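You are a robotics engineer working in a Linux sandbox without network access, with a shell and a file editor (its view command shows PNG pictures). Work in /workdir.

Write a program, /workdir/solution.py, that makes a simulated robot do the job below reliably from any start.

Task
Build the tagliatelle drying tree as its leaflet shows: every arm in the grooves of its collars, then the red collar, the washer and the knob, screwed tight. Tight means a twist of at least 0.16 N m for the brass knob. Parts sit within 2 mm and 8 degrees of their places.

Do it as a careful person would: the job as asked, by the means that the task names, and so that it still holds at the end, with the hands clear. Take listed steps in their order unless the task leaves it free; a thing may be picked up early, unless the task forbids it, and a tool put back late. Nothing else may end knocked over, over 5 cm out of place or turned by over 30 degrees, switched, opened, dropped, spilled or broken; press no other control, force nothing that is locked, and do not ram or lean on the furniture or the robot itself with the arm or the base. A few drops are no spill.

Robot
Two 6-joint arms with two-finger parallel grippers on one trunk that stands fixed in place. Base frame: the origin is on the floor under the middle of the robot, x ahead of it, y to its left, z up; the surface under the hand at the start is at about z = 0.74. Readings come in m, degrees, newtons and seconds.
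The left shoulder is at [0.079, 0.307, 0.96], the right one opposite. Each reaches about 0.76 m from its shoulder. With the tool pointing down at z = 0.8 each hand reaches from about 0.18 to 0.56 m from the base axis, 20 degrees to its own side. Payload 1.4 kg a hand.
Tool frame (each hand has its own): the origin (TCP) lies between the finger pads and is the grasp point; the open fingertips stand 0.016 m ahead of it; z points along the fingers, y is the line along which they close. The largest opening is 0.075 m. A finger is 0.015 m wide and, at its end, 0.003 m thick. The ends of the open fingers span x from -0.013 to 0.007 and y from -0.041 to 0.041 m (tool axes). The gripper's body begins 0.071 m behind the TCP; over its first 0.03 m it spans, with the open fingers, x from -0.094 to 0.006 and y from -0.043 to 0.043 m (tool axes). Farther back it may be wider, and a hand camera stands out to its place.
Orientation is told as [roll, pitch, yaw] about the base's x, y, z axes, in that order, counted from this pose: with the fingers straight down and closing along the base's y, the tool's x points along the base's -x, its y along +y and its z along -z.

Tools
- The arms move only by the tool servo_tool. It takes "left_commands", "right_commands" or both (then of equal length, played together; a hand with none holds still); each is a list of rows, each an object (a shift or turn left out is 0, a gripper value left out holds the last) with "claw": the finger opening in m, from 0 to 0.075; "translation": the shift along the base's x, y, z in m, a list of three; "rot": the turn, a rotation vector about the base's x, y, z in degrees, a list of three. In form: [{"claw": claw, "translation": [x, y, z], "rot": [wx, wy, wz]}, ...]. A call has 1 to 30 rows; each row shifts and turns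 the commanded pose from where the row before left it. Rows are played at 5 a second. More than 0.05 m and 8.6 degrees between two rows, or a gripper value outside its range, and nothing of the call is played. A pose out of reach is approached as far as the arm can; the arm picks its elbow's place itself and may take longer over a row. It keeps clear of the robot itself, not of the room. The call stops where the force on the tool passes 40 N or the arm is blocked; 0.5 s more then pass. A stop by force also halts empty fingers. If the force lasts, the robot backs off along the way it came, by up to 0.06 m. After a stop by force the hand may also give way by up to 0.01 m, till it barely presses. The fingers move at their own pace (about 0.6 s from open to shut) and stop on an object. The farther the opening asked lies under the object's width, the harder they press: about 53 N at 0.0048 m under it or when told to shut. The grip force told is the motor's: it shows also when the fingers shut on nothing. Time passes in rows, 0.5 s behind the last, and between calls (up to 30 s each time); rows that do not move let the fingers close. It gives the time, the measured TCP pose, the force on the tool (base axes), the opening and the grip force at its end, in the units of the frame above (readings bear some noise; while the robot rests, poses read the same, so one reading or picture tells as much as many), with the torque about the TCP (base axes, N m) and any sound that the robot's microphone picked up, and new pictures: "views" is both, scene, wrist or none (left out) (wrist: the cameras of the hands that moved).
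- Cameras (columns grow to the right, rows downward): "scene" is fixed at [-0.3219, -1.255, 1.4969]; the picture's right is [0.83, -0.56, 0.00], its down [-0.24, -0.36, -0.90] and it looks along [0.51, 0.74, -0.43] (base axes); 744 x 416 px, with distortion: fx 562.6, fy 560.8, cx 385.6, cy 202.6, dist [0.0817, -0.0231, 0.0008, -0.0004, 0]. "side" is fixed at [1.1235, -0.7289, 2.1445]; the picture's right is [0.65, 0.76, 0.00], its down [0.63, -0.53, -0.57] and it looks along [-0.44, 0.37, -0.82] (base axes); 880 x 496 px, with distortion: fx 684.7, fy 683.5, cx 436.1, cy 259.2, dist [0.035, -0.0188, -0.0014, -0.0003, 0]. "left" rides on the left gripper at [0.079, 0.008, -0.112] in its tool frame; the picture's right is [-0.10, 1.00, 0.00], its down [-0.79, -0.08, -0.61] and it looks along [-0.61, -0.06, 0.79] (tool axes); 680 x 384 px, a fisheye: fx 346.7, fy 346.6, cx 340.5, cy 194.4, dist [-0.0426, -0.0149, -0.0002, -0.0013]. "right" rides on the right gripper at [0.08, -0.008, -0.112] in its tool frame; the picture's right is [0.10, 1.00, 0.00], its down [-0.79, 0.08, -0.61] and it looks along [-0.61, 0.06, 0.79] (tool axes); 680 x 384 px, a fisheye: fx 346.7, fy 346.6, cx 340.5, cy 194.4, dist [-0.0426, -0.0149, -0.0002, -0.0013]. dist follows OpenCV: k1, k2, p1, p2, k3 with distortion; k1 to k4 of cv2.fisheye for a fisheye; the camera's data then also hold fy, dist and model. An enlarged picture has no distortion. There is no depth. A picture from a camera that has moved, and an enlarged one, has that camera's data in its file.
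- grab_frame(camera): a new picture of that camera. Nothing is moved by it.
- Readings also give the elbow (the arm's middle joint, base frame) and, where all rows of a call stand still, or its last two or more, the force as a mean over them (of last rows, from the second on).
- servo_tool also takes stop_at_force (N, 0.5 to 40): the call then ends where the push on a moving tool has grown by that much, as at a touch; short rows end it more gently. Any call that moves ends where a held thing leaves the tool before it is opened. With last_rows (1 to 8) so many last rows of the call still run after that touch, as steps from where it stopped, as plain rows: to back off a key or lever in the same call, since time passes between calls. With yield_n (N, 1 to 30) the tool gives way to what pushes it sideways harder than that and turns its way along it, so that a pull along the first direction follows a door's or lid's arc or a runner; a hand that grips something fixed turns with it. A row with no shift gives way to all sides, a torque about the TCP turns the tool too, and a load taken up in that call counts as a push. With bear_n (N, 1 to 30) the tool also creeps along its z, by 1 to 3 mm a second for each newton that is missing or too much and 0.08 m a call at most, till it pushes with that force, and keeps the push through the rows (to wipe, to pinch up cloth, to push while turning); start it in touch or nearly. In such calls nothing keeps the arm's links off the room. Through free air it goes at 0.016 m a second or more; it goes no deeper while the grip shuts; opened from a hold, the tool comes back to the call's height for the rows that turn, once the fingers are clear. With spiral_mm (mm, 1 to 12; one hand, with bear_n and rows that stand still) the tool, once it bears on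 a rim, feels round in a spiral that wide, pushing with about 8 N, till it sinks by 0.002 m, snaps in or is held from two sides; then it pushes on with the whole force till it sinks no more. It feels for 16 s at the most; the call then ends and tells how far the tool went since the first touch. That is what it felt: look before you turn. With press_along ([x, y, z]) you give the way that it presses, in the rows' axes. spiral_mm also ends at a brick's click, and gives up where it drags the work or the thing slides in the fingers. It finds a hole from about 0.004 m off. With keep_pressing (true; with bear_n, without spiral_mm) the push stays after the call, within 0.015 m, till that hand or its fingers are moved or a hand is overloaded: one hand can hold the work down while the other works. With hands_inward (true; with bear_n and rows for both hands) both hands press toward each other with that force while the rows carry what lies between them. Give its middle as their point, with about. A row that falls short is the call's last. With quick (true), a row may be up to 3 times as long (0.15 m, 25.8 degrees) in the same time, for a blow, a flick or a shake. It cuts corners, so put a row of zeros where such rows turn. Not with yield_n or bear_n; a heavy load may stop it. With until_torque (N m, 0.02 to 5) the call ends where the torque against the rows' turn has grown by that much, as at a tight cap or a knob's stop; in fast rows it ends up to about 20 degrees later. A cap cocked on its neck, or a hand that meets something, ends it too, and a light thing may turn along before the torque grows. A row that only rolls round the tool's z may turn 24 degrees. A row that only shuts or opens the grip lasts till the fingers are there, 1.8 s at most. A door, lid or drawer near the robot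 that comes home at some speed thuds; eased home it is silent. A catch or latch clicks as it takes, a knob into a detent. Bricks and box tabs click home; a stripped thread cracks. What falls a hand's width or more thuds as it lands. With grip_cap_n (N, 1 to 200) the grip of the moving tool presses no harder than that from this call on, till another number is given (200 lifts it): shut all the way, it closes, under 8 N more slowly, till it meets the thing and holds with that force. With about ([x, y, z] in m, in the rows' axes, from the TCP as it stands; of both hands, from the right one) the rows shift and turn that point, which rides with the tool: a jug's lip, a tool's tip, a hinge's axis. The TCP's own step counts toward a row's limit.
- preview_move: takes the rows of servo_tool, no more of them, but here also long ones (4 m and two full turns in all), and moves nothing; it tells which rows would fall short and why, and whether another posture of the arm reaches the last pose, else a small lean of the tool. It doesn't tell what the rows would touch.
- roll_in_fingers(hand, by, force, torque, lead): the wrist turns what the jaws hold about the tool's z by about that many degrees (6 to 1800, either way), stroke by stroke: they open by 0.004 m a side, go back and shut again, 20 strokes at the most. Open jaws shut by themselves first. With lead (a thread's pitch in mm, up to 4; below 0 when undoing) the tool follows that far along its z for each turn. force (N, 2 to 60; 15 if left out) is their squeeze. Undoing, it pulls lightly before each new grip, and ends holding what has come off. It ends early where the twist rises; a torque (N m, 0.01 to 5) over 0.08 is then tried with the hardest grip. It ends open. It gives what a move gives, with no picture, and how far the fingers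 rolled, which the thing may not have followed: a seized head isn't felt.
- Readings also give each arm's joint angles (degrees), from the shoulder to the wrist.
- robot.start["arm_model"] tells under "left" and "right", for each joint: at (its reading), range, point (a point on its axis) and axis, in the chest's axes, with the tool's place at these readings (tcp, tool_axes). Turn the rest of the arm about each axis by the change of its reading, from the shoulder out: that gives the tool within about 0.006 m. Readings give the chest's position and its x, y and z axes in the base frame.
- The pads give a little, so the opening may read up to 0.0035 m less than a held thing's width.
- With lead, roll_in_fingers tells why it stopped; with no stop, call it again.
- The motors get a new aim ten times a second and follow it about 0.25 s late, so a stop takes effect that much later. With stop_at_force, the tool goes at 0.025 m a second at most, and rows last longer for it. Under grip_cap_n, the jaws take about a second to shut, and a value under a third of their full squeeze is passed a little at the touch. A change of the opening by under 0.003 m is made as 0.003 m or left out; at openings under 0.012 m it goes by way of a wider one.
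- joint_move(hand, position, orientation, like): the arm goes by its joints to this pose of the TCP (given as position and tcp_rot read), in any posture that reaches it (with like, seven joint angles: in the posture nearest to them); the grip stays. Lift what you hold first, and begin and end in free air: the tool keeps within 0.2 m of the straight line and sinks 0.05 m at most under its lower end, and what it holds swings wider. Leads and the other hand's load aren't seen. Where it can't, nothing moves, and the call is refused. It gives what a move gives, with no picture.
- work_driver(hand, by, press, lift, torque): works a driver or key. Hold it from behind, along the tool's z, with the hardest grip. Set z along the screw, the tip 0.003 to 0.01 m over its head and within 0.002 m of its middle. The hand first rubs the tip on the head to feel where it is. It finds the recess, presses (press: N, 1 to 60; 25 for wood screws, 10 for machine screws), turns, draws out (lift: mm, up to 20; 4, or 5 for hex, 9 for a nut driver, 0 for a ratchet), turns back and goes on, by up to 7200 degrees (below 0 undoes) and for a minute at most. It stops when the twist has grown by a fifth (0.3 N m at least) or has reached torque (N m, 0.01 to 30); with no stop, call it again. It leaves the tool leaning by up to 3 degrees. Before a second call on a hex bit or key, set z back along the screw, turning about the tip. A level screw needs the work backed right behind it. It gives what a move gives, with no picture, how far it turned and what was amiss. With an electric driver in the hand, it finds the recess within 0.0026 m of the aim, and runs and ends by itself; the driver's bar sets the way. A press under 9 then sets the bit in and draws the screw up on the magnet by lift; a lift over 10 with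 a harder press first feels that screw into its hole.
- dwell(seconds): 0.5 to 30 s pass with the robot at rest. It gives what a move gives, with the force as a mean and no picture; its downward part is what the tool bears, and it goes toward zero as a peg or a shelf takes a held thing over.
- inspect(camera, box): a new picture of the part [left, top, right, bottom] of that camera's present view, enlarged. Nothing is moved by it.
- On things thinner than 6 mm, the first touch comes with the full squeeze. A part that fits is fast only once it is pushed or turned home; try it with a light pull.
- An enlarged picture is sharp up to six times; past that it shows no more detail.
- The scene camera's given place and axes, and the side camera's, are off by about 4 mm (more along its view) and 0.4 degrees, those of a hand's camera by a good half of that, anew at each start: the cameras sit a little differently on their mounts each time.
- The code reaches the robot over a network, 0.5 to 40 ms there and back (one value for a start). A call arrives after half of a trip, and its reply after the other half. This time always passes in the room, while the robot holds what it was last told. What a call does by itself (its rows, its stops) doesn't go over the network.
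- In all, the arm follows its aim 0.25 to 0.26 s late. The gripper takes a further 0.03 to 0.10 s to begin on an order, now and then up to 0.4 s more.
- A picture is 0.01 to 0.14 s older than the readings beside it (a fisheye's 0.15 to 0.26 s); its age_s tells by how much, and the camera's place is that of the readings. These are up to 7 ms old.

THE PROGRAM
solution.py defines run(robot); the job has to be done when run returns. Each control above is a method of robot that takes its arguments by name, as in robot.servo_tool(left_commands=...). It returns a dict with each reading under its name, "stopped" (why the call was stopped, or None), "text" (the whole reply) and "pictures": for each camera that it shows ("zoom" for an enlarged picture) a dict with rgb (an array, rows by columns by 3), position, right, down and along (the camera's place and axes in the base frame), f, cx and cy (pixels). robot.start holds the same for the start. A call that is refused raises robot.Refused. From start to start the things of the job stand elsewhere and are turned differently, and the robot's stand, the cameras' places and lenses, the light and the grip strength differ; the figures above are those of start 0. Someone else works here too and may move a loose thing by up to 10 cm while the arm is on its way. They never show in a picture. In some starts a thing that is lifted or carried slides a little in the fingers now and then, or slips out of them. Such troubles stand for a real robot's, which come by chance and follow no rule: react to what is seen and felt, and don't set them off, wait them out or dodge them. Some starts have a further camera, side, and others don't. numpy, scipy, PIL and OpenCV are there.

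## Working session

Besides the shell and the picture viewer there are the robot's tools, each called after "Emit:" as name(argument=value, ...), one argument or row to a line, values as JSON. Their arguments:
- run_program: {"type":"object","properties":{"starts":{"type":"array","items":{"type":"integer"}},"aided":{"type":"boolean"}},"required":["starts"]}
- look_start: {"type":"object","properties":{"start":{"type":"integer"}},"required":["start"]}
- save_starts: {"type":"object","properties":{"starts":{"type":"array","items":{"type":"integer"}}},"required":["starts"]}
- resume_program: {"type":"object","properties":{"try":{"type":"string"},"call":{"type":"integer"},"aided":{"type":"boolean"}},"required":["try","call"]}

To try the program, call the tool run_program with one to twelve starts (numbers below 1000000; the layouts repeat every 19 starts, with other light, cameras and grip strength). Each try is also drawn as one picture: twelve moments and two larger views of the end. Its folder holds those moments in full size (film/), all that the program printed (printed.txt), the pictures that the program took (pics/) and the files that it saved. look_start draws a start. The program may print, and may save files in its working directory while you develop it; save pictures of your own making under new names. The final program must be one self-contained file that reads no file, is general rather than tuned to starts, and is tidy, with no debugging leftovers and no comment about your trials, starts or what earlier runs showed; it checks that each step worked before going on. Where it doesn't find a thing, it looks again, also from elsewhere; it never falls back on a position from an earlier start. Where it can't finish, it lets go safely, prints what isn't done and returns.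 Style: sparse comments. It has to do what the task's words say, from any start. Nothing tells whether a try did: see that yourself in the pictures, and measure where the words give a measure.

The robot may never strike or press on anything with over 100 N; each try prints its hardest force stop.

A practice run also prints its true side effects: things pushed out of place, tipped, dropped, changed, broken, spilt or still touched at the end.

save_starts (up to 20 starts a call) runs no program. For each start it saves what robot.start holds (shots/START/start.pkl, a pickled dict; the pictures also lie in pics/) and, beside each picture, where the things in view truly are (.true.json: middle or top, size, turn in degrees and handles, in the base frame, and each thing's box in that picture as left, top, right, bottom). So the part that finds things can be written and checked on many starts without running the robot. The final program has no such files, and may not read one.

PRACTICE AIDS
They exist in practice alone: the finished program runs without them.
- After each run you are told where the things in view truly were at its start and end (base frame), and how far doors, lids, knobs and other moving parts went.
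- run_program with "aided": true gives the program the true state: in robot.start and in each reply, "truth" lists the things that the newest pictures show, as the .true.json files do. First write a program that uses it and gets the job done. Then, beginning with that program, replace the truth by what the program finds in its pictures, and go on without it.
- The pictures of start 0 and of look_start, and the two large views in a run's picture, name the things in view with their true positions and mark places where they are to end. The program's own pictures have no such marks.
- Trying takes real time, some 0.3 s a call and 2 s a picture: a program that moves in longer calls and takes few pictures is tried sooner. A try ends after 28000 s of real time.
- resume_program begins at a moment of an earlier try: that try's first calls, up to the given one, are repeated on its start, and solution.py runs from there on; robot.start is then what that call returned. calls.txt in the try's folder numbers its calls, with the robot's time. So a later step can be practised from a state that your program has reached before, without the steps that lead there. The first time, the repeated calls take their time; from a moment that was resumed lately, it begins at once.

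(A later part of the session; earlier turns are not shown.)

View /workdir/runs/052_start219/film.png

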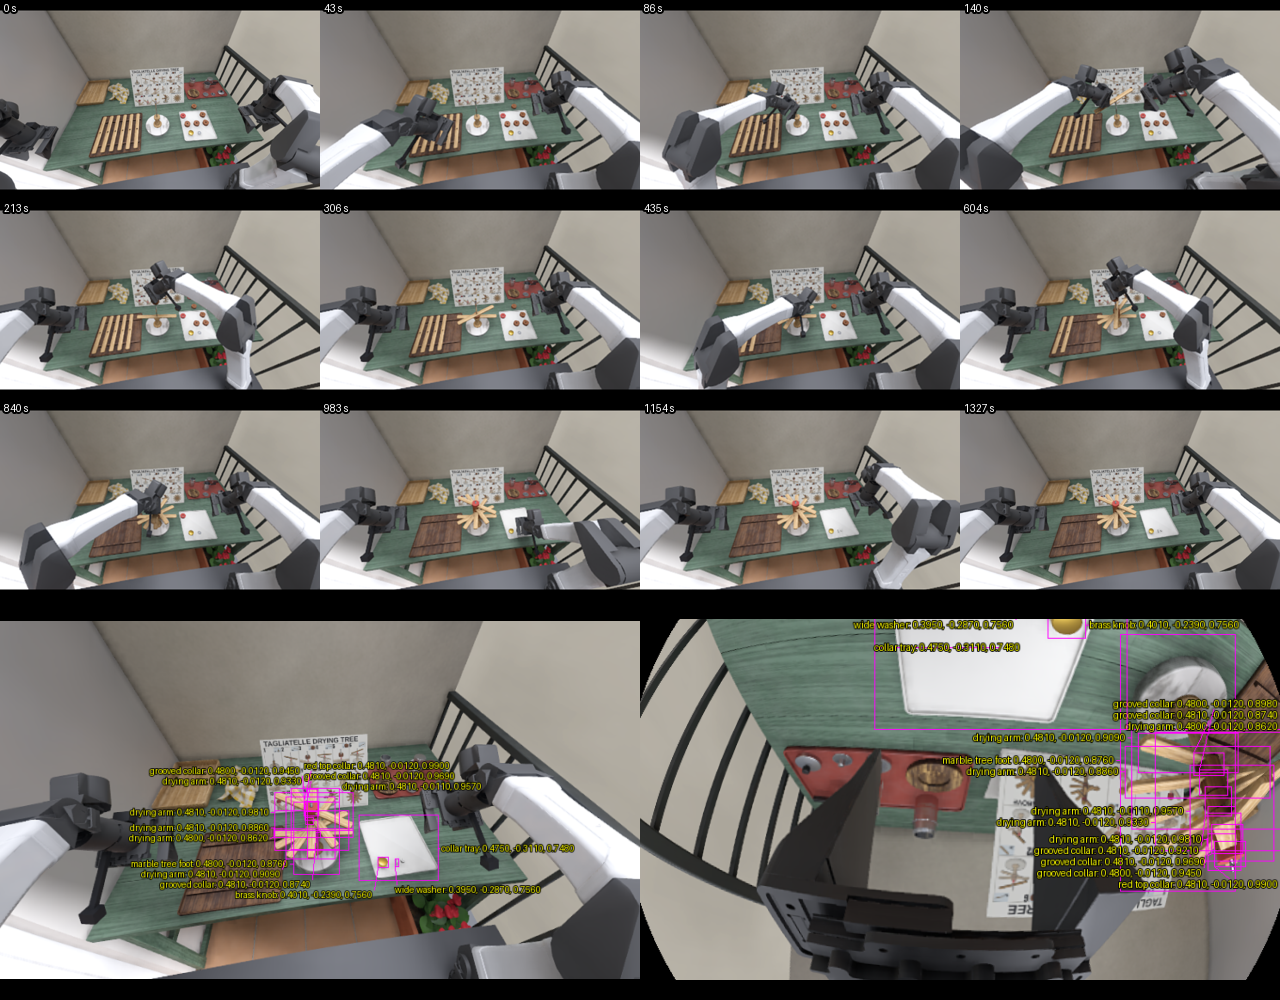

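View /workdir/runs/052_start211/film.png

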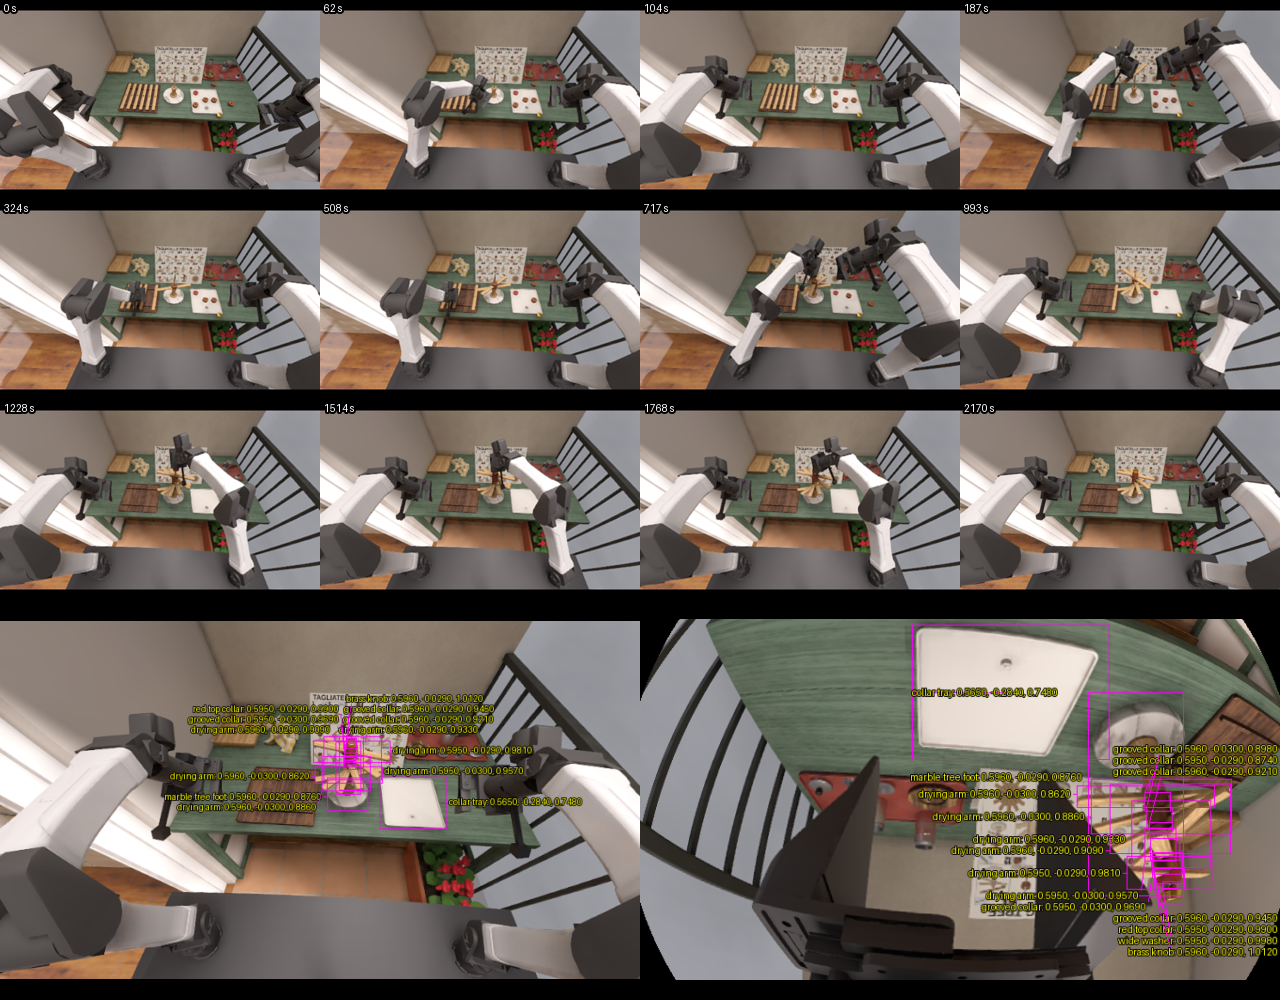

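```bash
cd /workdir && cat src/60_job.py src/62_pick.py
```

```text
# ---------------------------------------------------------------- the job

# Where a hand looks the table over from: place (y to its own side), heading and lean.
LOOKOUTS = [((0.36, 0.35, 1.0), 0, 27), ((0.36, 0.36, 1.0), 0, 3), ((0.42, 0.46, 0.97), 10, 25),
            ((0.36, 0.22, 1.03), -25, 30), ((0.34, 0.2, 1.02), -25, 3), ((0.5, 0.3, 1.05), -30, 40)]


def around(place, radius, low, high):
    return place + np.vstack([ring(radius, low), ring(radius, high)])


def grip_pose(kind, place, heading, lean, back=0.0, up=0.0):
    return pose(apply(upright(place, heading), kind.grip + [-back, 0, up]), tool_axes(heading, lean))


def finger_level(tool):
    return apply(tool, [[6 * MM, 0, 15 * MM], [-6.4 * MM, 0, 15 * MM]])[:, 2].min()


def knob_grip(place, heading):
    return grip_pose(KNOB, place, heading, 52 * DEG, up=-2 * MM)


def tipping(T):
    """The tilt of a part as a motion about its origin; a slight one is taken for none."""
    axes = turn(np.cross(UP, T[:3, 2]) * (tilt_of(T) > 5 * DEG))
    return pose(T[:3, 3], axes) @ pose(-T[:3, 3])


def upset(kind, T):
    """How far a part is from standing; some are the same either way up."""
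    return abs(wrap(tilt_of(T))) if kind in (COLLAR, WASHER) else tilt_of(T)


class Job:
    def __init__(self, robot):
        self.hands = self.left, self.right = Hand(robot, "left"), Hand(robot, "right")
        self.left.other, self.right.other = self.right, self.left
        self.tree = None
        self.things = []
        self.failed = []
        self.dropped = set()
        self.taken = None
        self.unsure = False
        self.twist = 0.0

    def obstacles(self, without=None):
        return np.vstack([self.tree.cloud()] + [apply(t.T, t.kind.cloud) for t in self.things if t is not without])

    def floor(self, place):
        """The height over the table of what lies under a place."""
        if length((place - self.tree.place)[:2]) < FOOT_RADIUS:
            return 26 * MM
        return 5 * MM * any(thing.kind is TRAY and thing.covers(place, -4 * MM) for thing in self.things)

    def go_to_lookout(self, hand, lookout):
        place, heading, lean = lookout
        side = np.sign(hand.shoulder[1])
        target = hand.standpoint(np.multiply(place, [1, side, 1]), side * heading * DEG, lean * DEG, self.obstacles())
        if target is not None and length(gap(target, hand.tool)) > 0.04:
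            hand.travel(target, self.obstacles(), None if hand.load else 0.075)

    def park(self, hand):
        self.go_to_lookout(hand, LOOKOUTS[0])
        hand.regain_aim()

    def survey(self, hand):
        """Renews what is known of the loose things in the hand's view. Returns those seen."""
        view, others = hand.look(), self.tree.shapes()
        layout, seen = Layout(view, others), []
        for kind in [TRAY, *dict.fromkeys(STEPS[self.tree.level:])]:
            found = [thing for thing in layout.find(kind, self.floor, kind in self.dropped)
                     if min(length((thing.place - h.shoulder)[:2]) for h in self.hands) < 0.71]
            gone = lambda old: (view.clear(apply(old.T, kind.cloud[::7]), others).mean() > 0.8
                                or any(thing.covers(old.place) for thing in found))
            self.things = [old for old in self.things if old.kind is not kind or not gone(old)] + found
            seen += found
        snap('survey', view, [(t.kind.shape, t.T) for t in seen])  # dev
        say('survey', ' '.join(f'{t.kind.name[0]}{t.merit:.2f}' for t in seen))  # dev
        return seen

    # ------------------------------------------------------------ getting ready

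    def calibrate(self, hand):
        side = np.sign(hand.shoulder[1])
        fingers = []

        def look():
            view = hand.look()
            (shape, tool), view.blockers = view.blockers[0], []
            seen = fit(view, shape, tool, spread(3, 0.25, 0.25))
            if seen.support > 0.45:
                fingers.append(gap(inverse(seen.T) @ view.camera, mount))
                hand.mount = nudged(mount, np.median(fingers, 0))
            view.camera, view.blockers = tool @ hand.mount, [(shape, tool)]
            return view

        mount = hand.mount
        for heading, lean in ((30, 27), (10, 35), (50, 20), (30, 45)):
            hand.move(pose([0.3, side * 0.17, 1.0], tool_axes(-side * heading * DEG, lean * DEG)), rest=3, claw=0.075)
            view = look()
            seen = find_foot(view)
            if seen:
                break
        else:
            raise Setback("the foot of the tree was not found")
        calibration = Calibration(hand, seen.T[:3, 3])
        calibration.add(view, seen)
        views = [view]
        for swing, back, height, lean in ((0, 150, 190, 20), (35, 110, 160, 35), (-35, 110, 160, 35), (0, 180, 110, 25),
                                          (-30, 70, 240, 35), (0, 50, 290, 40), (30, 70, 240, 35), (0, 80, 160, 50)):
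            place = calibration.foot[:3, 3]
            heading = hand.radial(place) + swing * DEG
            spot = place + (UP * height - flat(heading) * back) * MM
            target = hand.standpoint(spot, heading, lean * DEG, FOOT_CLOUD + place)
            if target is None:
                continue
            hand.travel(target, FOOT_CLOUD + place)
            view = look()
            seen = fit_widely(view, PLAIN_FOOT, *calibration.predict(view))
            seen = seen if seen.support > 0.55 else find_foot(view)
            if seen:
                snap('cal', view, [(PLAIN_FOOT, seen.T)])  # dev
                calibration.add(view, seen)
                views.append(view)
        if len(calibration.sightings) < 5:
            raise Setback(f"the {hand.side} arm could not be calibrated on the foot")
        say('calibrated', hand.side, calibration.foot[:2, 3] * 1e3, calibration.misfit(), '\n   fingers', np.std(fingers, 0)[:3] * 1e3, np.median(fingers, 0)[:3] * 1e3, 'wrist', np.degrees(hand.chain.error[8:11]), 'tool', hand.chain.error[17:20] * 1e3)  # dev
        for view in views:
            view.move_to(hand.chain.true(view.joints), hand.mount)
        return calibration.foot[:3, 3], views

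    def better_place(self, views):
        """A free place for the foot at which both hands reach the rod's tip with room to turn."""
        grid, here = table_grid(5 * MM), self.tree.place
        free = length(grid - here) < FOOT_RADIUS + 8 * MM
        for view in views:
            _, red, _ = view.colours()
            at = view.pixels(grid)
            free |= (view.sample(red, at) < -0.09) & view.inside(at)
        free = cv2.medianBlur(free.astype(np.uint8), 5)
        room = cv2.distanceTransform(free, cv2.DIST_L2, 5) * 5 * MM
        cell = lambda points: tuple(np.moveaxis(np.rint((points - grid[0, 0]) / (5 * MM)).astype(int)[..., :2], -1, 0))
        passable = np.all([room[cell(here + (grid - here) * t)] > FOOT_RADIUS + 6 * MM * t for t in (0.3, 0.6, 1)], 0)
        beyond = sum(np.maximum(length((grid - hand.shoulder)[..., :2]) - reach, 0)
                     for hand, reach in ((self.right, 0.525), (self.left, 0.57)))
        cost = length(grid - here) + 5 * beyond + 2 * np.maximum(0.115 - room, 0)
        cost[~passable] = np.inf
        cost[cell(here)] = 5 * beyond[cell(here)] - 0.06
        cv2.imwrite('dbg/room.png', np.dstack([free * 255, passable * 255, room * 1500]).clip(0, 255).astype(np.uint8))  # dev
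        return grid[np.unravel_index(cost.argmin(), cost.shape)]

    def slide_foot(self, goal):
        hand, tree = self.right, self.tree
        radial = hand.radial(tree.place)
        heading = radial + np.clip(wrap(bearing(tree.place - goal) - radial), -20 * DEG, 20 * DEG)
        offset = UP * 50 * MM - flat(heading) * 6 * MM
        grip = pose(tree.place + offset, tool_axes(heading, 56 * DEG))
        hand.travel(backed_off(grip, 50 * MM, 25 * MM), self.obstacles(), 0.075)
        self.find_tree(hand)
        grip = pose(tree.place + offset, grip[:3, :3])
        hand.move(backed_off(grip, 0, 8 * MM), grip, speed=0.05, rest=2)
        hand.fingers(0, 200)
        end, aim, way = shifted(grip, goal - tree.place), grip, unit(goal - tree.place)
        for _ in range(10):
            miss = (end - hand.tool)[:3, 3] * [1, 1, 0]
            if miss @ way < 8 * MM or hand.opening < 0.02:
                break
            poses = [shifted(aim, miss * min(1, 0.035 / length(miss)) * share) for share in np.linspace(0, 1, 7)[1:]]
            hand.follow(hand.path(poses), rest=1, free=False)
            aim = poses[-1]
            say('drag', mmdeg(gap(hand.tool, end)), hand.force, hand.opening)  # dev
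        hand.relax()
        tree.place = tree.place + (hand.tool - grip)[:3, 3] * [1, 1, 0]
        hand.fingers(0.075)
        hand.move(backed_off(hand.tool, 0, 10 * MM), backed_off(hand.tool, 70 * MM, 50 * MM), speed=0.08, rest=2)
        self.find_tree(hand, 6)

    def find_tree(self, hand, shift=2):
        view = hand.look()
        seen = self.tree.sight(view, shift=shift)
        snap('tree', view, [(PLAIN_FOOT, seen.T)])  # dev
        say(f'tree {seen.support:.2f}', (seen.T[:3, 3] - self.tree.place) * 1e3, truth('foot'))  # dev
        if seen.support < 0.5:
            raise Setback("the tree is not where it was")
        self.tree.place = np.r_[seen.T[:2, 3], TABLE]

    def check_tree(self, hand):
        """Makes sure of the tree's place and turn, from afar; it may have been moved."""
        tree = self.tree
        for swing in (0, -25, 25):
            heading = hand.radial(tree.place) + swing * DEG
            target = hand.standpoint(tree.place + UP * 0.27 - flat(heading) * 0.22, heading, 25 * DEG, tree.cloud())
            if target is None:
                continue
            hand.travel(target, self.obstacles())
            view = hand.look()
            seen = best_fit(tree.sight(view, shift=3), tree.sight(view, shift=6, place=spot_foot(view)[0]))
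            snap('checktree', view, [(PLAIN_FOOT, seen.T)])  # dev
            say(f'check tree {seen.support:.2f}', (seen.T[:3, 3] - tree.place) * 1e3, truth('foot'))  # dev
            if seen.support > 0.55:
                break
        else:
            raise Setback("the tree was not found again")
        moved = length((seen.T[:3, 3] - tree.place)[:2]) > 5 * MM
        if moved:
            tree.place = np.r_[seen.T[:2, 3], TABLE]
        if tree.level:
            tree.follow_turn(view, seen.T)
        elif moved:
            tree.yaw = None
        return moved

    def find_groove(self, hand):
        tree, yaws = self.tree, []
        self.park(hand.other)
        for swing in (-25, 25, 0, -45, 45):
            heading = hand.radial(tree.place) + swing * DEG
            target = hand.standpoint(tree.seat + (UP * 70 - flat(heading) * 45) * MM, heading, 40 * DEG, tree.cloud())
            if target is None:
                continue
            hand.travel(target, self.obstacles())
            view = hand.look(around(tree.seat, 32 * MM, -25 * MM, 12 * MM))
            cov = jitter(view, tree.place, 0.5, 0.05) + spread(0.1, 0.02, 3)
            seen = fit_any_yaw(view, FOOT, tree.sight(view).T, cov)
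            snap('groove', view, [(FOOT, seen.T)])  # dev
            say(f'groove {seen.support:.2f}', wrap(yaw_of(seen.T)) / DEG, truth('foot'))  # dev
            yaw = yaw_of(seen.T)
            close = [wrap(other - yaw) for other in yaws if abs(wrap(other - yaw)) < 2 * DEG]
            if close:
                tree.yaw = yaw + np.mean(close + [0])
                return
            yaws.append(yaw)
        raise Setback("the groove of the foot could not be made out")

    def ready_right_hand(self):
        self.tree = None
        self.left.move(pose([0.3, 0.4, 0.99], tool_axes(0, 10 * DEG)))
        place, views = self.calibrate(self.right)
        self.tree = Tree(place)
        self.park(self.right)
        self.survey(self.right)
        goal = self.better_place(views)
        say('foot to', goal, 'from', place)  # dev
        if length(goal - place) > 10 * MM:
            self.slide_foot(goal)

    def ready_left_hand(self):
        self.park(self.right)
        place, _ = self.calibrate(self.left)
        say('left sees', (place - self.tree.place) * 1e3)  # dev
        if length(self.tree.place - place) > 40 * MM:
            raise Setback("the hands disagree on the tree's place")
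        self.left.chain.error[:3] += self.tree.place - place
        self.park(self.left)
        if self.check_tree(self.right):
            raise Setback("the tree has been moved")

    # ------------------------------------------------------------ picking

    def tried(self, thing):
        """The headings from which taking a thing has failed."""
        return [heading for place, heading in self.failed if length(place - thing.place) < 20 * MM]

    def best_thing(self, kind, things):
        def cost(thing):
            trouble = len(self.tried(thing)) + fallen(thing.T)
            return length(thing.place - self.tree.place) + 0.25 * trouble + 4 * max(0.58 - thing.merit, 0)

        return min((thing for thing in things if thing.kind is kind), key=cost, default=None)

    def search(self, kind):
        """A loose part of the kind, from memory or from one lookout after another."""
        first = self.left if kind is ARM else self.right
        for hand, lookout in product((first, first.other), LOOKOUTS):
            thing = self.best_thing(kind, self.things)
            if thing and thing.merit > 0.5:
                return thing
            self.park(hand.other)
            self.go_to_lookout(hand, lookout)
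            self.survey(hand)
        return self.best_thing(kind, self.things)

    def fetch(self, kind):
        """Finds a part of the kind and picks it up. Returns the hand that holds it."""
        sights = deque([(0.16 if kind is ARM else 0.12, 20), (0.17, 10), (0.17, 35)])
        for _ in range(8):
            old = self.search(kind)
            if old is None:
                break
            hand = self.left if old.place[1] > (-0.12 if kind is ARM else 0.1) else self.right
            self.park(hand.other)
            views = (hand.standpoint(old.place + UP * height, hand.radial(old.place), lean * DEG, self.obstacles())
                     for height, lean in sights)
            target = next((T for T in views if T is not None), None)
            if target is not None:
                hand.travel(target, self.obstacles(), 0.075)
            self.things.remove(old)
            thing = self.best_thing(kind, [t for t in self.survey(hand) if length(t.place - old.place) < 0.04])
            if thing:
                self.pick(hand, thing)
                if not fallen(self.taken[1]):
                    return hand
                self.stand_up(hand)
            else:
                sights.rotate(-1)
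        self.dropped.add(kind)
        raise Missing(f"no {kind.name} was found")

    def standing_grasps(self, hand, thing):
        """Ways to take a part for the rod: cost, spare opening, tool pose, and the pose that it needs over the rod."""
        tree, kind, place = self.tree, thing.kind, thing.place
        radial, ahead, tip = hand.radial(place), hand.radial(tree.place), tipping(thing.T)
        headings = radial + np.arange(-90, 91, 10) * DEG
        changes = [(0, 0, 22), (0, 0, 12), (5, 0, 12), (5, 4, 10), (0, 7, 10), (6, 7, 14)]
        if kind is ARM:
            lengthwise = radial + wrap(yaw_of(thing.T) - radial)
            headings = [lengthwise, lengthwise - np.pi * np.sign(lengthwise - radial)]
            changes = [(0, 0, 18), (0, 0, 10)]
        floor = TABLE + self.floor(place)
        if kind is WASHER:
            changes = [(-2.5 * (place[2] < floor + 4 * MM), 0, spare) for spare in (22, 12)]
        for lean, (rank, (back, up, spare)) in product(np.arange(30, 59, 4) * DEG, enumerate(np.multiply(changes, MM))):
            lowest = finger_level(grip_pose(kind, place, 0, lean))
            up = max(up, floor - 1.5 * MM - lowest)
            if lowest + up > place[2] + max(kind.height - 4 * MM, 0):
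                continue
            on_top = grip_pose(kind, tree.tip + UP * 20 * MM, ahead, lean, back, up)
            for heading in headings:
                cost = abs(lean / DEG - (33 if kind is WASHER else 42)) / 10 + rank / 2 + abs(heading - radial) / 2
                if kind in (COLLAR, RED):
                    across = wrap(heading - yaw_of(thing.T))
                    cost += 4 * max(abs(wrap(tree.wanted() + across - ahead)) - 25 * DEG, 0)
                    cost += 3 * (tree.level < 4 and abs(across) < 22 * DEG)
                yield cost, spare, tip @ grip_pose(kind, place, heading, lean, back, up), on_top

    def righting_grasps(self, hand, thing):
        """Ways to take a fallen part by its diameter, so that another lean of the fingers raises its axis."""
        kind, middle, axis = thing.kind, apply(thing.T, thing.kind.middle), thing.T[:3, 2]
        radial = hand.radial(middle)
        headings = bearing(axis) + np.array([0, np.pi]) if axis[2] > -0.97 else radial + np.arange(-60, 61, 20) * DEG
        for heading, lean, back, spare in product(headings, LEANS, (8 * MM, 12 * MM), (22 * MM, 12 * MM)):
            tool = pose(middle, tool_axes(heading, lean)) @ pose(-UP * back)
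            tool = shifted(tool, UP * max(kind.lowest(thing.T) + MM - finger_level(tool), 0))
            left = min(upset(kind, pose(axes=tool_axes(0, end)) @ inverse(tool) @ thing.T) for end in LEANS)
            yield left / (15 * DEG) + abs(wrap(heading - radial, 2 * np.pi)) / 2 + 100 * back - 50 * spare, spare, tool

    def plan_grasp(self, hand, thing):
        """The tool pose and opening that leave most room and least to do afterwards."""
        kind, obstacles, tried = thing.kind, self.obstacles(thing), self.tried(thing)
        grasps = self.righting_grasps if fallen(thing.T) else self.standing_grasps
        points, best = apply(thing.T, kind.cloud[::5]), (np.inf, -np.inf, None, None)
        for cost, spare, tool, *later in sorted(grasps(hand, thing), key=lambda grasp: grasp[0]):
            cost += sum(abs(wrap(heading_of(tool) - heading)) < 15 * DEG for heading in tried)
            if cost >= best[0] or not all(map(hand.reaches, (tool, backed_off(tool), *later))):
                continue
            q, opening = hand.chain.solve(tool), kind.width + spare
            stages = [(0.03, opening), (0.015, opening), *product([0], np.linspace(opening, kind.width, 4))]
            room = min(hand.clearance(backed_off(tool, 0, rise), obstacles, width, q) for rise, width in stages)
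            eye = (backed_off(tool) @ hand.mount)[:3, 3]
            hidden = sum(other.hides(points, eye).mean() for other in self.things if other is not thing)
            cost += 600 * max(4 * MM - room, 0) + 1200 * max(1 * MM - room, 0) + 5 * max(hidden - 0.2, 0)
            if cost < best[0]:
                best = (cost, room, tool, opening)
                note = (cost, wrap(heading_of(tool) - hand.radial(thing.place), 2 * np.pi) / DEG, np.arcsin(tool[:3, 2] @ flat(heading_of(tool))) / DEG, opening * 1e3, room * 1e3)  # dev
        if best[2] is None or best[1] < -MM and not tried:
            self.failed.append((thing.place, np.nan))
            raise Setback(f"there is no way to the {kind.name} at {thing.place.round(3)}")
        say('grasp', np.array(note))  # dev
        return best[2:]

    def look_closely(self, hand, thing):
        kind = thing.kind
        view = hand.look(apply(thing.T, kind.cloud * 1.5))
        view.gain = kind.gain
        cov = spread(3, 6 if kind is KNOB or kind in self.dropped else 1, 3, 3)
        seen, middle = fit_part(view, kind, thing.T, cov), apply(thing.T, kind.middle)
        if fallen(thing.T) and seen.support < 0.6:
            seen = best_fit(seen, fit_part(view, kind, upright(middle - kind.middle, yaw_of(thing.T)), cov))
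        if kind in self.dropped and (kind is KNOB or seen.support < 0.6):
            seen = fit_fallen(view, kind, middle, kind.lowest(thing.T), seen)
        snap('close', view, [(kind.shape, seen.T)])  # dev
        say(f'close {seen.support:.2f}', mmdeg(gap(seen.T, thing.T)))  # dev
        if seen.support < 0.45:
            self.things.remove(thing)
            self.failed.append((thing.place, heading_of(hand.tool)))
            raise Setback(f"the {kind.name} is not where it was")
        return seen.T

    def pick(self, hand, thing):
        kind = thing.kind
        for _ in range(3):
            tool, opening = self.plan_grasp(hand, thing)
            hand.travel(backed_off(tool), self.obstacles(), opening)
            old, T = thing.T, self.look_closely(hand, thing)
            tipped = length((tipping(T) - tipping(old))[:3, 2])
            thing.T = T if tipped > 15 * DEG else pose(old[:3, 3], T[:3, :3])
            twist = wrap(yaw_of(T) - yaw_of(old)) * (kind not in (WASHER, KNOB) and not fallen(T))
            if abs(twist) < 10 * DEG and tipped < 5 * DEG:
                break
        if tipped > 15 * DEG:
            raise Setback(f"how the {kind.name} lies could not be made out")
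        tool = upright(T[:3, 3], twist * (kind is ARM)) @ shifted(tool, -old[:3, 3])
        self.failed.append((thing.place, heading_of(tool)))
        hand.move(backed_off(tool, 0, 18 * MM), tool, speed=0.04, rest=2)
        hand.settle(tool, 1.5 * MM, 1.5 * DEG, 2)
        hand.fingers(0, kind.squeeze)
        say('gripped', hand.opening, mmdeg(gap(hand.tool, tool)))  # dev
        if not hand.holds(kind):
            hand.fingers(opening)
            raise Setback(f"the {kind.name} was not gripped")
        held = inverse(hand.tool) @ T
        held[1, 3] = 0
        hand.load, self.taken = (kind, held), (hand.tool, T)
        self.things.remove(thing)
        if kind is WASHER and kind not in self.dropped:
            self.things.append(Thing(PEG, T, 1))
        hand.move(backed_off(tool, 0, 25 * MM), speed=0.06, rest=2)
        self.feel_load(hand, self.look_at_load(hand))

    def look_at_load(self, hand, *points):
        kind, held = hand.load
        return hand.look(np.vstack([apply(hand.tool @ held, kind.cloud * 1.25), *points]))

    def feel_load(self, hand, view):
        """Measures how the held part sits in the fingers; it may have slid."""
        kind, held = hand.load
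        tool = hand.tool
        T, frame = tool @ held, np.kron(np.eye(2), turn(UP * heading_of(tool)))
        L = lever(T[:3, 3] - tool[:3, 3]) @ frame
        seen = Fit(T)
        for slide, side, pitch, good in ((1.5, 0.6, 2, 0.8), (4, 0.7, 7, 0.6), (8, 1.5, 15, 0)):
            sigma = np.repeat([MM, DEG], 3) * [slide, side, slide, 2 * side, pitch, side if kind is ARM else 3]
            other = fit_widely(view, kind.shape, T, L @ np.diag(sigma ** 2) @ L.T, good=0.78, tries=int(slide))
            seen = other if other.support > seen.support + 0.015 else seen
            if seen.support > good:
                break
        snap('load', view, [(kind.shape, seen.T)])  # dev
        say(f'load {seen.support:.2f}', mmdeg(frame.T @ gap(seen.T, T)), f'tilt {tilt_of(seen.T) / DEG:.1f} open {hand.opening:.4f}')  # dev
        if seen.support < 0.35 or not hand.holds(kind):
            snap('lost', view, [(kind.shape, seen.T)])  # dev
            raise Setback(f"the {kind.name} is not in the fingers as it should be")
        hand.load = (kind, inverse(tool) @ seen.T)
        return seen.T

    def put_back(self, hand):
        """Sets the held part down where it was taken from."""
        (kind, held), (first, home) = hand.load, self.taken
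        for share in (1, 0.7, 0.4, 0):
            tool = nudged(first, gap(home @ inverse(held), first) * share)
            tool = shifted(tool, UP * (MM + kind.lowest(home) - kind.lowest(tool @ held)))
            if hand.reaches(tool) and hand.clearance(tool, self.obstacles(), kind.width) > 0:
                break
        self.set_down(hand, tool)

    def stand_up(self, hand):
        """Sets the held part down on a roomy spot, as nearly upright as the hand can."""
        (kind, held), obstacles, options = hand.load, self.obstacles(), []
        spots = [spot for spot in table_grid(15 * MM).reshape(-1, 3)
                 if any(thing.kind is TRAY and thing.covers(spot, -30 * MM) for thing in self.things)]
        for spot in [apply(self.taken[1], kind.middle), *spots]:
            crowded = max(55 * MM - length((obstacles - spot)[:, :2]).min(), 0)
            cost = 100 * crowded + 10 * abs(length((spot - hand.shoulder)[:2]) - 0.37)
            options += [(cost + abs(swing), spot, hand.radial(spot) + swing) for swing in np.arange(-60, 61, 30) * DEG]
        tilts = [(upset(kind, pose(axes=tool_axes(0, lean)) @ held) / (10 * DEG), lean) for lean in LEANS]
        for (_, spot, heading), (_, lean) in sorted(product(options, tilts), key=lambda pair: pair[0][0] + pair[1][0]):
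            tool = pose(axes=tool_axes(heading, lean))
            tool = shifted(tool, spot - apply(tool @ held, kind.middle))
            lowest = min(kind.lowest(tool @ held), finger_level(tool))
            tool = shifted(tool, UP * (TABLE + self.floor(spot) + MM - lowest))
            if (hand.reaches(tool) and hand.reaches(backed_off(tool, 10 * MM, 30 * MM))
                    and hand.clearance(tool, obstacles, kind.width + 0.02, hand.chain.solve(tool)) > 3 * MM):
                say('stand up', spot, (heading - hand.radial(spot)) / DEG, lean / DEG, tilt_of(tool @ held) / DEG)  # dev
                return self.set_down(hand, tool)
        raise Setback(f"there is no room to stand the {kind.name} up")

    def set_down(self, hand, tool):
        kind, held = hand.load
        hand.travel(backed_off(tool, 10 * MM, 30 * MM), self.obstacles())
        hand.move(backed_off(tool, 0, 12 * MM), tool, speed=0.04, rest=2)
        self.things.append(Thing(kind, tool @ held, 0.6))
        self.let_go(hand, 0, 35 * MM)

    def let_go(self, hand, back=20 * MM, up=20 * MM):
        kind, hand.load = hand.load[0], None
        hand.relax()
        hand.fingers(kind.width + 0.02)
        self.withdraw(hand, back, up)

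    def withdraw(self, hand, back, up):
        poses = (backed_off(hand.tool, back + more, up * share) for share in (1, 0.5, 0) for more in (0, 0.015))
        target = next(filter(hand.reaches, poses), None)
        if target is not None:
            hand.move(target, speed=0.08, rest=2)
```

```bash
cd /workdir && cat src/00_head.py src/40_find.py src/45_spot.py
```

```text
"""Builds the tagliatelle drying tree.

Each arm is calibrated against the tree's foot with its own camera. Parts are
located by fitting their shapes to picture edges, on the table, in the fingers
and on the rod. Lengths are in metres, angles in radians.
"""
from collections import deque
from contextlib import suppress
from functools import lru_cache
from itertools import groupby, product

import cv2
import numpy as np
from scipy.spatial.transform import Rotation

MM = 1e-3
DEG = np.pi / 180
UP = np.array([0.0, 0.0, 1.0])
TABLE = 0.74

FOOT_RADIUS = 85 * MM
FIRST_SEAT = 118 * MM
ROD_TIP = 273 * MM
COLLAR_RADIUS = 21 * MM
GROOVE_WIDTH = 25 * MM
GROOVE_DEPTH = 3 * MM
TWIST = 30 * DEG
PITCH = 1.25 * MM
BRACE_RADIUS = 112 * MM
# Aims for one try after another at the rod's tip, along the hand's heading.
ASIDES = np.array([-0.3, -0.3, -1.5, 0.8, -2.6]) * MM
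# The leans of the fingers that keep gripper and camera off the table.
LEANS = np.linspace(-35, 52, 13) * DEG
# Finger sections in mm: z, x on the camera's side, x on the far side, inner and outer face.
FINGER = [(-55, 6.3, -72.7, 5.0, 25.4), (-11.2, 5.8, -28.3, 0.6, 7.6), (15, 6.0, -6.4, 0.0, 2.75)]


class Setback(Exception):
    """A step did not work."""


class Missing(Setback):
    """A whole search has come to nothing."""


# ---------------------------------------------------------------- poses

def turn(vector):
    return Rotation.from_rotvec(vector).as_matrix()


def turn_of(matrix):
    return Rotation.from_matrix(matrix).as_rotvec()


def pose(place=(0, 0, 0), axes=None):
    T = np.eye(4)
    T[:3, 3] = place
    if axes is not None:
        T[:3, :3] = axes
    return T


def upright(place, yaw=0.0):
    return pose(place, turn(UP * yaw))


def inverse(T):
    return pose(-T[:3, 3] @ T[:3, :3], T[:3, :3].T)


def apply(T, points):
    return np.asarray(points) @ T[:3, :3].T + T[:3, 3]


def nudged(T, step):
    """T shifted by step[:3] and turned by step[3:] about its own origin."""
    return pose(T[:3, 3] + step[:3], turn(step[3:]) @ T[:3, :3])


def shifted(T, shift):
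    return pose(T[:3, 3] + shift, T[:3, :3])


def gap(A, B):
    """The step that takes B to A."""
    return np.r_[A[:3, 3] - B[:3, 3], turn_of(A[:3, :3] @ B[:3, :3].T)]


def lever(arm):
    """How a pose step at one point shows at a point that lies `arm` from it."""
    L = np.eye(6)
    L[:3, 3:] = np.cross(arm, np.eye(3))
    return L


def tool_axes(heading, lean):
    """Fingers leaning from straight down toward the heading, closing level."""
    return turn(UP * heading) @ turn([0, -lean, 0]) @ np.diag([-1.0, 1.0, -1.0])


def flat(angle):
    return np.array([np.cos(angle), np.sin(angle), 0.0])


def bearing(vector):
    return np.arctan2(vector[1], vector[0])


def wrap(angle, period=np.pi):
    return (angle + period / 2) % period - period / 2


def yaw_of(T):
    return bearing(T[:3, 0])


def tilt_of(T):
    return np.arccos(np.clip(T[2, 2], -1, 1))


def fallen(T):
    return tilt_of(T) > 25 * DEG


def heading_of(tool):
    return bearing(np.cross(tool[:3, 1], UP))


def backed_off(tool, back=15 * MM, up=35 * MM):
    return shifted(tool, UP * up - flat(heading_of(tool)) * back)


def length(v):
    return np.linalg.norm(v, axis=-1)


def unit(v):
    return v / (length(v)[..., None] + 1e-12)


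# ---------------------------------------------------------------- finding

def ramp(x, low, high):
    return np.clip((x - low) / (high - low), 0, 1).astype(np.float32)


def ring(radius, z, start=0.0, end=2 * np.pi, count=12):
    return np.c_[circle(radius, start, end, count), np.full(count, z)]


def table_grid(step):
    x, y = np.meshgrid(np.arange(0.2, 0.85, step), np.arange(-0.7, 0.7, step), indexing="ij")
    return np.dstack([x, y, np.full_like(x, TABLE)])


def coverage(view, image, grid, offsets):
    """For each grid point, the picture's mean value at the offsets from it."""
    total = np.zeros(grid.shape[:2], np.float32)
    for offset in offsets:
        at = view.pixels(grid + offset)
        total += view.sample(image, at) * view.inside(at)
    return total / len(offsets)


def spot_foot(view):
    """The best place for a white disc that carries a wooden post, and its score."""
    light, red, yellow = view.colours()
    white = ramp(light, 0.0, 0.25) * ramp(np.hypot(red, yellow), 0.25, 0.12)
    wood = ramp(red, 0.03, 0.12) * ramp(yellow, 0.12, 0.25)
    grid = table_grid(5 * MM)
    top = np.vstack([ring(r * MM, 26 * MM) for r in (45, 60, 75)])
    post = np.outer(np.linspace(25, 110, 8), UP * MM)
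    score = (coverage(view, white, grid, top) * coverage(view, wood, grid, post)
             * (1 - coverage(view, white, grid, ring(105 * MM, 0, np.pi / 2, 1.5 * np.pi))))
    best = np.unravel_index(score.argmax(), score.shape)
    return grid[best], score[best]


def jitter(view, place, shift=0.3, angle=0.06):
    """Covariance of a seen pose that comes from the unsteadiness of the camera's own pose."""
    L = lever(place - view.eye)
    return L @ spread(shift, angle, angle) @ L.T


def softened(info, cov):
    return info @ np.linalg.inv(np.eye(6) + cov @ info)


class Calibration:
    """Estimates an arm's errors together with the foot's place from sightings of the foot."""

    def __init__(self, hand, place):
        self.hand, self.sightings = hand, []
        self.middle = hand.chain.solve(pose(hand.shoulder * [0, 0.5, 0] + [0.42, 0, 0.88], tool_axes(0, 25 * DEG)))
        self.prior = np.r_[ERROR_MEAN, place[:2]]
        self.state = self.prior.copy()
        self.weight = np.diag(np.r_[ERROR_SPREAD, 0.1, 0.1] ** -2.0)
        self.cov = np.linalg.inv(self.weight)

    @property
    def foot(self):
        return pose([*self.state[-2:], TABLE])

    def expected(self, view, state):
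        camera = self.hand.chain.true(view.joints, state) @ self.hand.mount
        return view.camera @ inverse(camera) @ pose([*state[-2:], TABLE])

    def slopes(self, function):
        T = function(self.state)
        return T, np.transpose([gap(function(self.state + 1e-5 * e), T) / 1e-5 for e in np.eye(len(self.state))])

    def predict(self, view):
        T, J = self.slopes(lambda state: self.expected(view, state))
        cov = 2 * J @ self.cov @ J.T + jitter(view, T[:3, 3], 1.5, 0.25)
        cov[5], cov[:, 5], cov[5, 5] = 0, 0, 1e-8
        return T, cov

    def add(self, view, seen):
        far = length(seen.T[:3, 3] - view.eye) * 400 / view.focal
        ray = unit(seen.T[:3, 3] - view.eye)
        noise = jitter(view, seen.T[:3, 3]) + spread(0.2, 0.08, 1000) + along(ray, 0.015 * far ** 2)
        self.sightings.append((view, seen.T, softened(seen.info, noise)))
        self.solve()
        while self.misfit().max() > 40 and len(self.sightings) > 2:
            del self.sightings[self.misfit().argmax()]
            self.solve()

    def solve(self):
        chain = self.hand.chain
        terms = [(lambda state, view=view: self.expected(view, state), T, info) for view, T, info in self.sightings]
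        terms.append((lambda state: chain.true(self.middle, state), chain.nominal(self.middle),
                      np.diag([(5 * MM) ** -2] * 3 + [0] * 3)))
        for _ in range(3):
            H, g = self.weight.copy(), self.weight @ (self.prior - self.state)
            for function, T, info in terms:
                guess, J = self.slopes(function)
                H += J.T @ info @ J
                g += J.T @ info @ gap(T, guess)
            self.cov = np.linalg.inv(H)
            self.state += self.cov @ g
        chain.error = self.state[:-2].copy()

    def misfit(self):
        misses = [(gap(T, self.expected(view, self.state)), info) for view, T, info in self.sightings]
        return np.array([miss @ info @ miss for miss, info in misses])


def find_foot(view):
    """The foot in a picture whose camera may be some degrees off, or None."""
    place, score = spot_foot(view)
    if score < 0.3:
        return None
    seen = fit_widely(view, PLAIN_FOOT, pose(place), spread(5, 3.5, 0.01) + along(place + UP * 0.03 - view.eye, 0.07))
    return seen if seen.support > 0.5 else None
class Thing:
    def __init__(self, kind, T, merit):
        self.kind, self.T, self.merit = kind, T, merit

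    @property
    def place(self):
        return self.T[:3, 3]

    def hides(self, points, eye):
        back = inverse(self.T)
        return self.kind.shape.hides(apply(back, points), apply(back, eye), 0) & (self.kind is not TRAY)

    def covers(self, place, margin=0.0):
        local = apply(inverse(upright(apply(self.T, self.kind.middle), yaw_of(self.T))), place)
        return all(np.abs(local[:2]) < np.array([self.kind.long, self.kind.width]) / 2 + margin)


def fit_fallen(view, kind, place, level, seen, others=()):
    """The fit seen, or a clearly better one of a part that shows at a place and lies any way up at a level."""
    ray = (place - view.eye) / (view.eye - place)[2]

    def resting(axes):
        T = pose(place, axes) @ pose(-kind.middle)
        return shifted(T, ray * (kind.lowest(T) - level))

    def refit(method, model, T, cov):
        L = lever(-T[:3, :3] @ kind.middle)
        return method(view, model, T, L @ (cov + along(ray, 3 * MM)) @ L.T, others)

    fits = []
    for tilt in {COLLAR: (20, 55, 90), RED: (20, 55, 90, 180), WASHER: (20, 50), KNOB: (52, 90, 180)}.get(kind, ()):
        guesses = [resting(turn(flat(way) * tilt * DEG)) for way in np.arange(0, 360, 30) * DEG]
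        rough = sorted((refit(fit, kind.shape, T, spread(4, 8, 12, 1)) for T in guesses), key=lambda f: -f.evidence)
        fits += [refit(fit_part, kind, f.T, spread(1.5, 5, 5)) for f in rough[:2]]
    best = max(fits, key=lambda f: f.evidence, default=seen)
    say(f'  lying {kind.name} {seen.support:.2f} {best.support:.2f} ev {seen.evidence:.0f} {best.evidence:.0f} tilt {tilt_of(seen.T) / DEG:.0f} {tilt_of(best.T) / DEG:.0f}', apply(best.T, kind.middle) * 1e3, best.T[:3, 2])  # dev
    return best if best.evidence > 1.15 * seen.evidence else seen


class Layout:
    """A wide picture laid flat on the table, in which the loose things are looked for."""

    def __init__(self, view, others):
        self.view, self.others, self.step = view, others, 2.5 * MM
        colours = np.dstack(view.colours())
        table = colours[(colours[..., 1] < -0.06) & (colours[..., 0] > -1)]
        self.tints = colours - (np.median(table, 0) if len(table) > 3000 else np.float32([-0.4, -0.16, 0.14]))
        self.grid = table_grid(self.step) + UP * 15 * MM
        coarse = self.grid[::4, ::4]
        known = view.clear(coarse.reshape(-1, 3), others).reshape(coarse.shape[:2]).astype(np.uint8)
        self.known = cv2.resize(cv2.erode(known, np.ones((2, 2))), self.grid.shape[1::-1]) > 0

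    def match(self, kind):
        tint = self.view.sample(self.tints, self.view.pixels(self.grid))
        return ramp(np.min([length(tint - np.clip(tint, *np.transpose(box))) for box in kind.tints], 0), 0.06, 0)

    def patches(self, kind):
        """How well a patch of the kind's colour and outline stands out at each place, and at which turn."""
        match, round_part = self.match(kind), kind.long == kind.width
        within, outside = np.where(self.known, match, np.float32(0.45)), match * self.known
        span = int((np.hypot(kind.long, kind.width) / 2 + 0.02) / self.step)
        cells = np.moveaxis(np.mgrid[-span:span + 1, -span:span + 1], 0, -1) * self.step
        corner = kind.width / 2 if round_part else 6 * MM
        yaws, scores = np.arange(0, 1 if round_part else 180, 4) * DEG, []
        mean = lambda image, mask: cv2.filter2D(image, -1, np.float32(mask / mask.sum()),
                                                borderType=cv2.BORDER_CONSTANT)
        for yaw in yaws:
            beyond = np.abs(cells @ turn(UP * yaw)[:2, :2]) - [kind.long / 2 - corner, kind.width / 2 - corner]
            depth = length(np.maximum(beyond, 0)) - corner
            rim = (depth > 7 * MM) & (depth < 15 * MM)
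            scores.append(mean(within, depth < -2 * MM) * (1 - mean(outside, rim)))
        return np.max(scores, 0) * self.known, yaws[np.argmax(scores, 0)]

    def rings(self, kind):
        """The same for a flat ring that may be as white as the tray; it is told by its edges."""
        step = self.step / 2
        light = self.view.sample(self.tints[..., 0], self.view.pixels(table_grid(step) + UP * 15 * MM))
        dx, dy = np.gradient(cv2.GaussianBlur(light, (0, 0), 0.7))
        span = int(kind.width / step)
        x, y = np.mgrid[-span:span + 1, -span:span + 1] * step
        band = np.exp(-0.5 * ((np.hypot(x, y) - kind.width / 2) / MM) ** 2)
        band = band / band.sum() / (x * x + y * y + 1e-12)
        steep = dx * dx + dy * dy + 0.02 ** 2
        score = sum(cv2.filter2D(image / steep, -1, (band * kernel).astype(np.float32))
                    for image, kernel in ((dx * dx - dy * dy, x * x - y * y), (2 * dx * dy, 2 * x * y)))
        score = cv2.dilate(score, np.ones((2, 2)))[::2, ::2] * cv2.blur(self.match(kind), (7, 7)) * self.known
        return 1.5 * score * (score > 0.45), np.zeros_like(score)

    def find(self, kind, floor, dropped):
        """The things of a kind that the picture shows; floor gives the height of what lies under a place."""
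        view, found = self.view, []
        view.gain = kind.gain
        score, yaws = self.rings(kind) if kind is WASHER else self.patches(kind)
        tops = np.argwhere((score >= cv2.dilate(score, np.ones((13, 13)))) & (score > 0.5))
        for cell in sorted(map(tuple, tops), key=lambda cell: -score[cell])[:2 * STEPS.count(kind) + 1]:
            place = self.grid[cell]
            if any(thing.covers(place, 8 * MM) for thing in found):
                continue
            ray = (place - view.eye) / (view.eye - place)[2]
            levels = floor(place) * (kind is not TRAY) + np.array({ARM: [0, 17], WASHER: [0, 9]}.get(kind, [0])) * MM
            guess = upright(place - UP * kind.height / 2, yaws[cell])
            guess = shifted(guess, ray * (guess[2, 3] - TABLE - levels.mean()))
            cov = spread(4, 5 if kind is KNOB else 0.7, 2.5, 1) + along(ray, 3 * MM + np.ptp(levels) / 2)
            seen = fit_widely(view, kind.shape, guess, cov, self.others, good=0.6, tries=3)
            if kind is TRAY:
                crosswise, wider = seen.T @ upright([0, 0, 0], np.pi / 2), cov + spread(8, 0, 0, 0)
                seen = best_fit(seen, fit_widely(view, kind.shape, crosswise, wider, self.others, tries=3))
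            if kind in (COLLAR, RED) and seen.support > 0.45:
                seen = fit_part(view, kind, seen.T, spread(1.5, 0.7, 3), self.others)
            if dropped and score[cell] > max(0.8 * score.max(), 0.6):
                seen = fit_fallen(view, kind, place, TABLE + levels[0], seen, self.others)
            if seen.support > 0.55:
                drop = min(kind.lowest(seen.T) - TABLE - levels, key=lambda drop: abs(drop + 2 * MM))
                T = shifted(seen.T, ray * drop * (drop < 10 * MM))
                found.append(Thing(kind, T, seen.support * min(score[cell], 0.9)))
        return found
```

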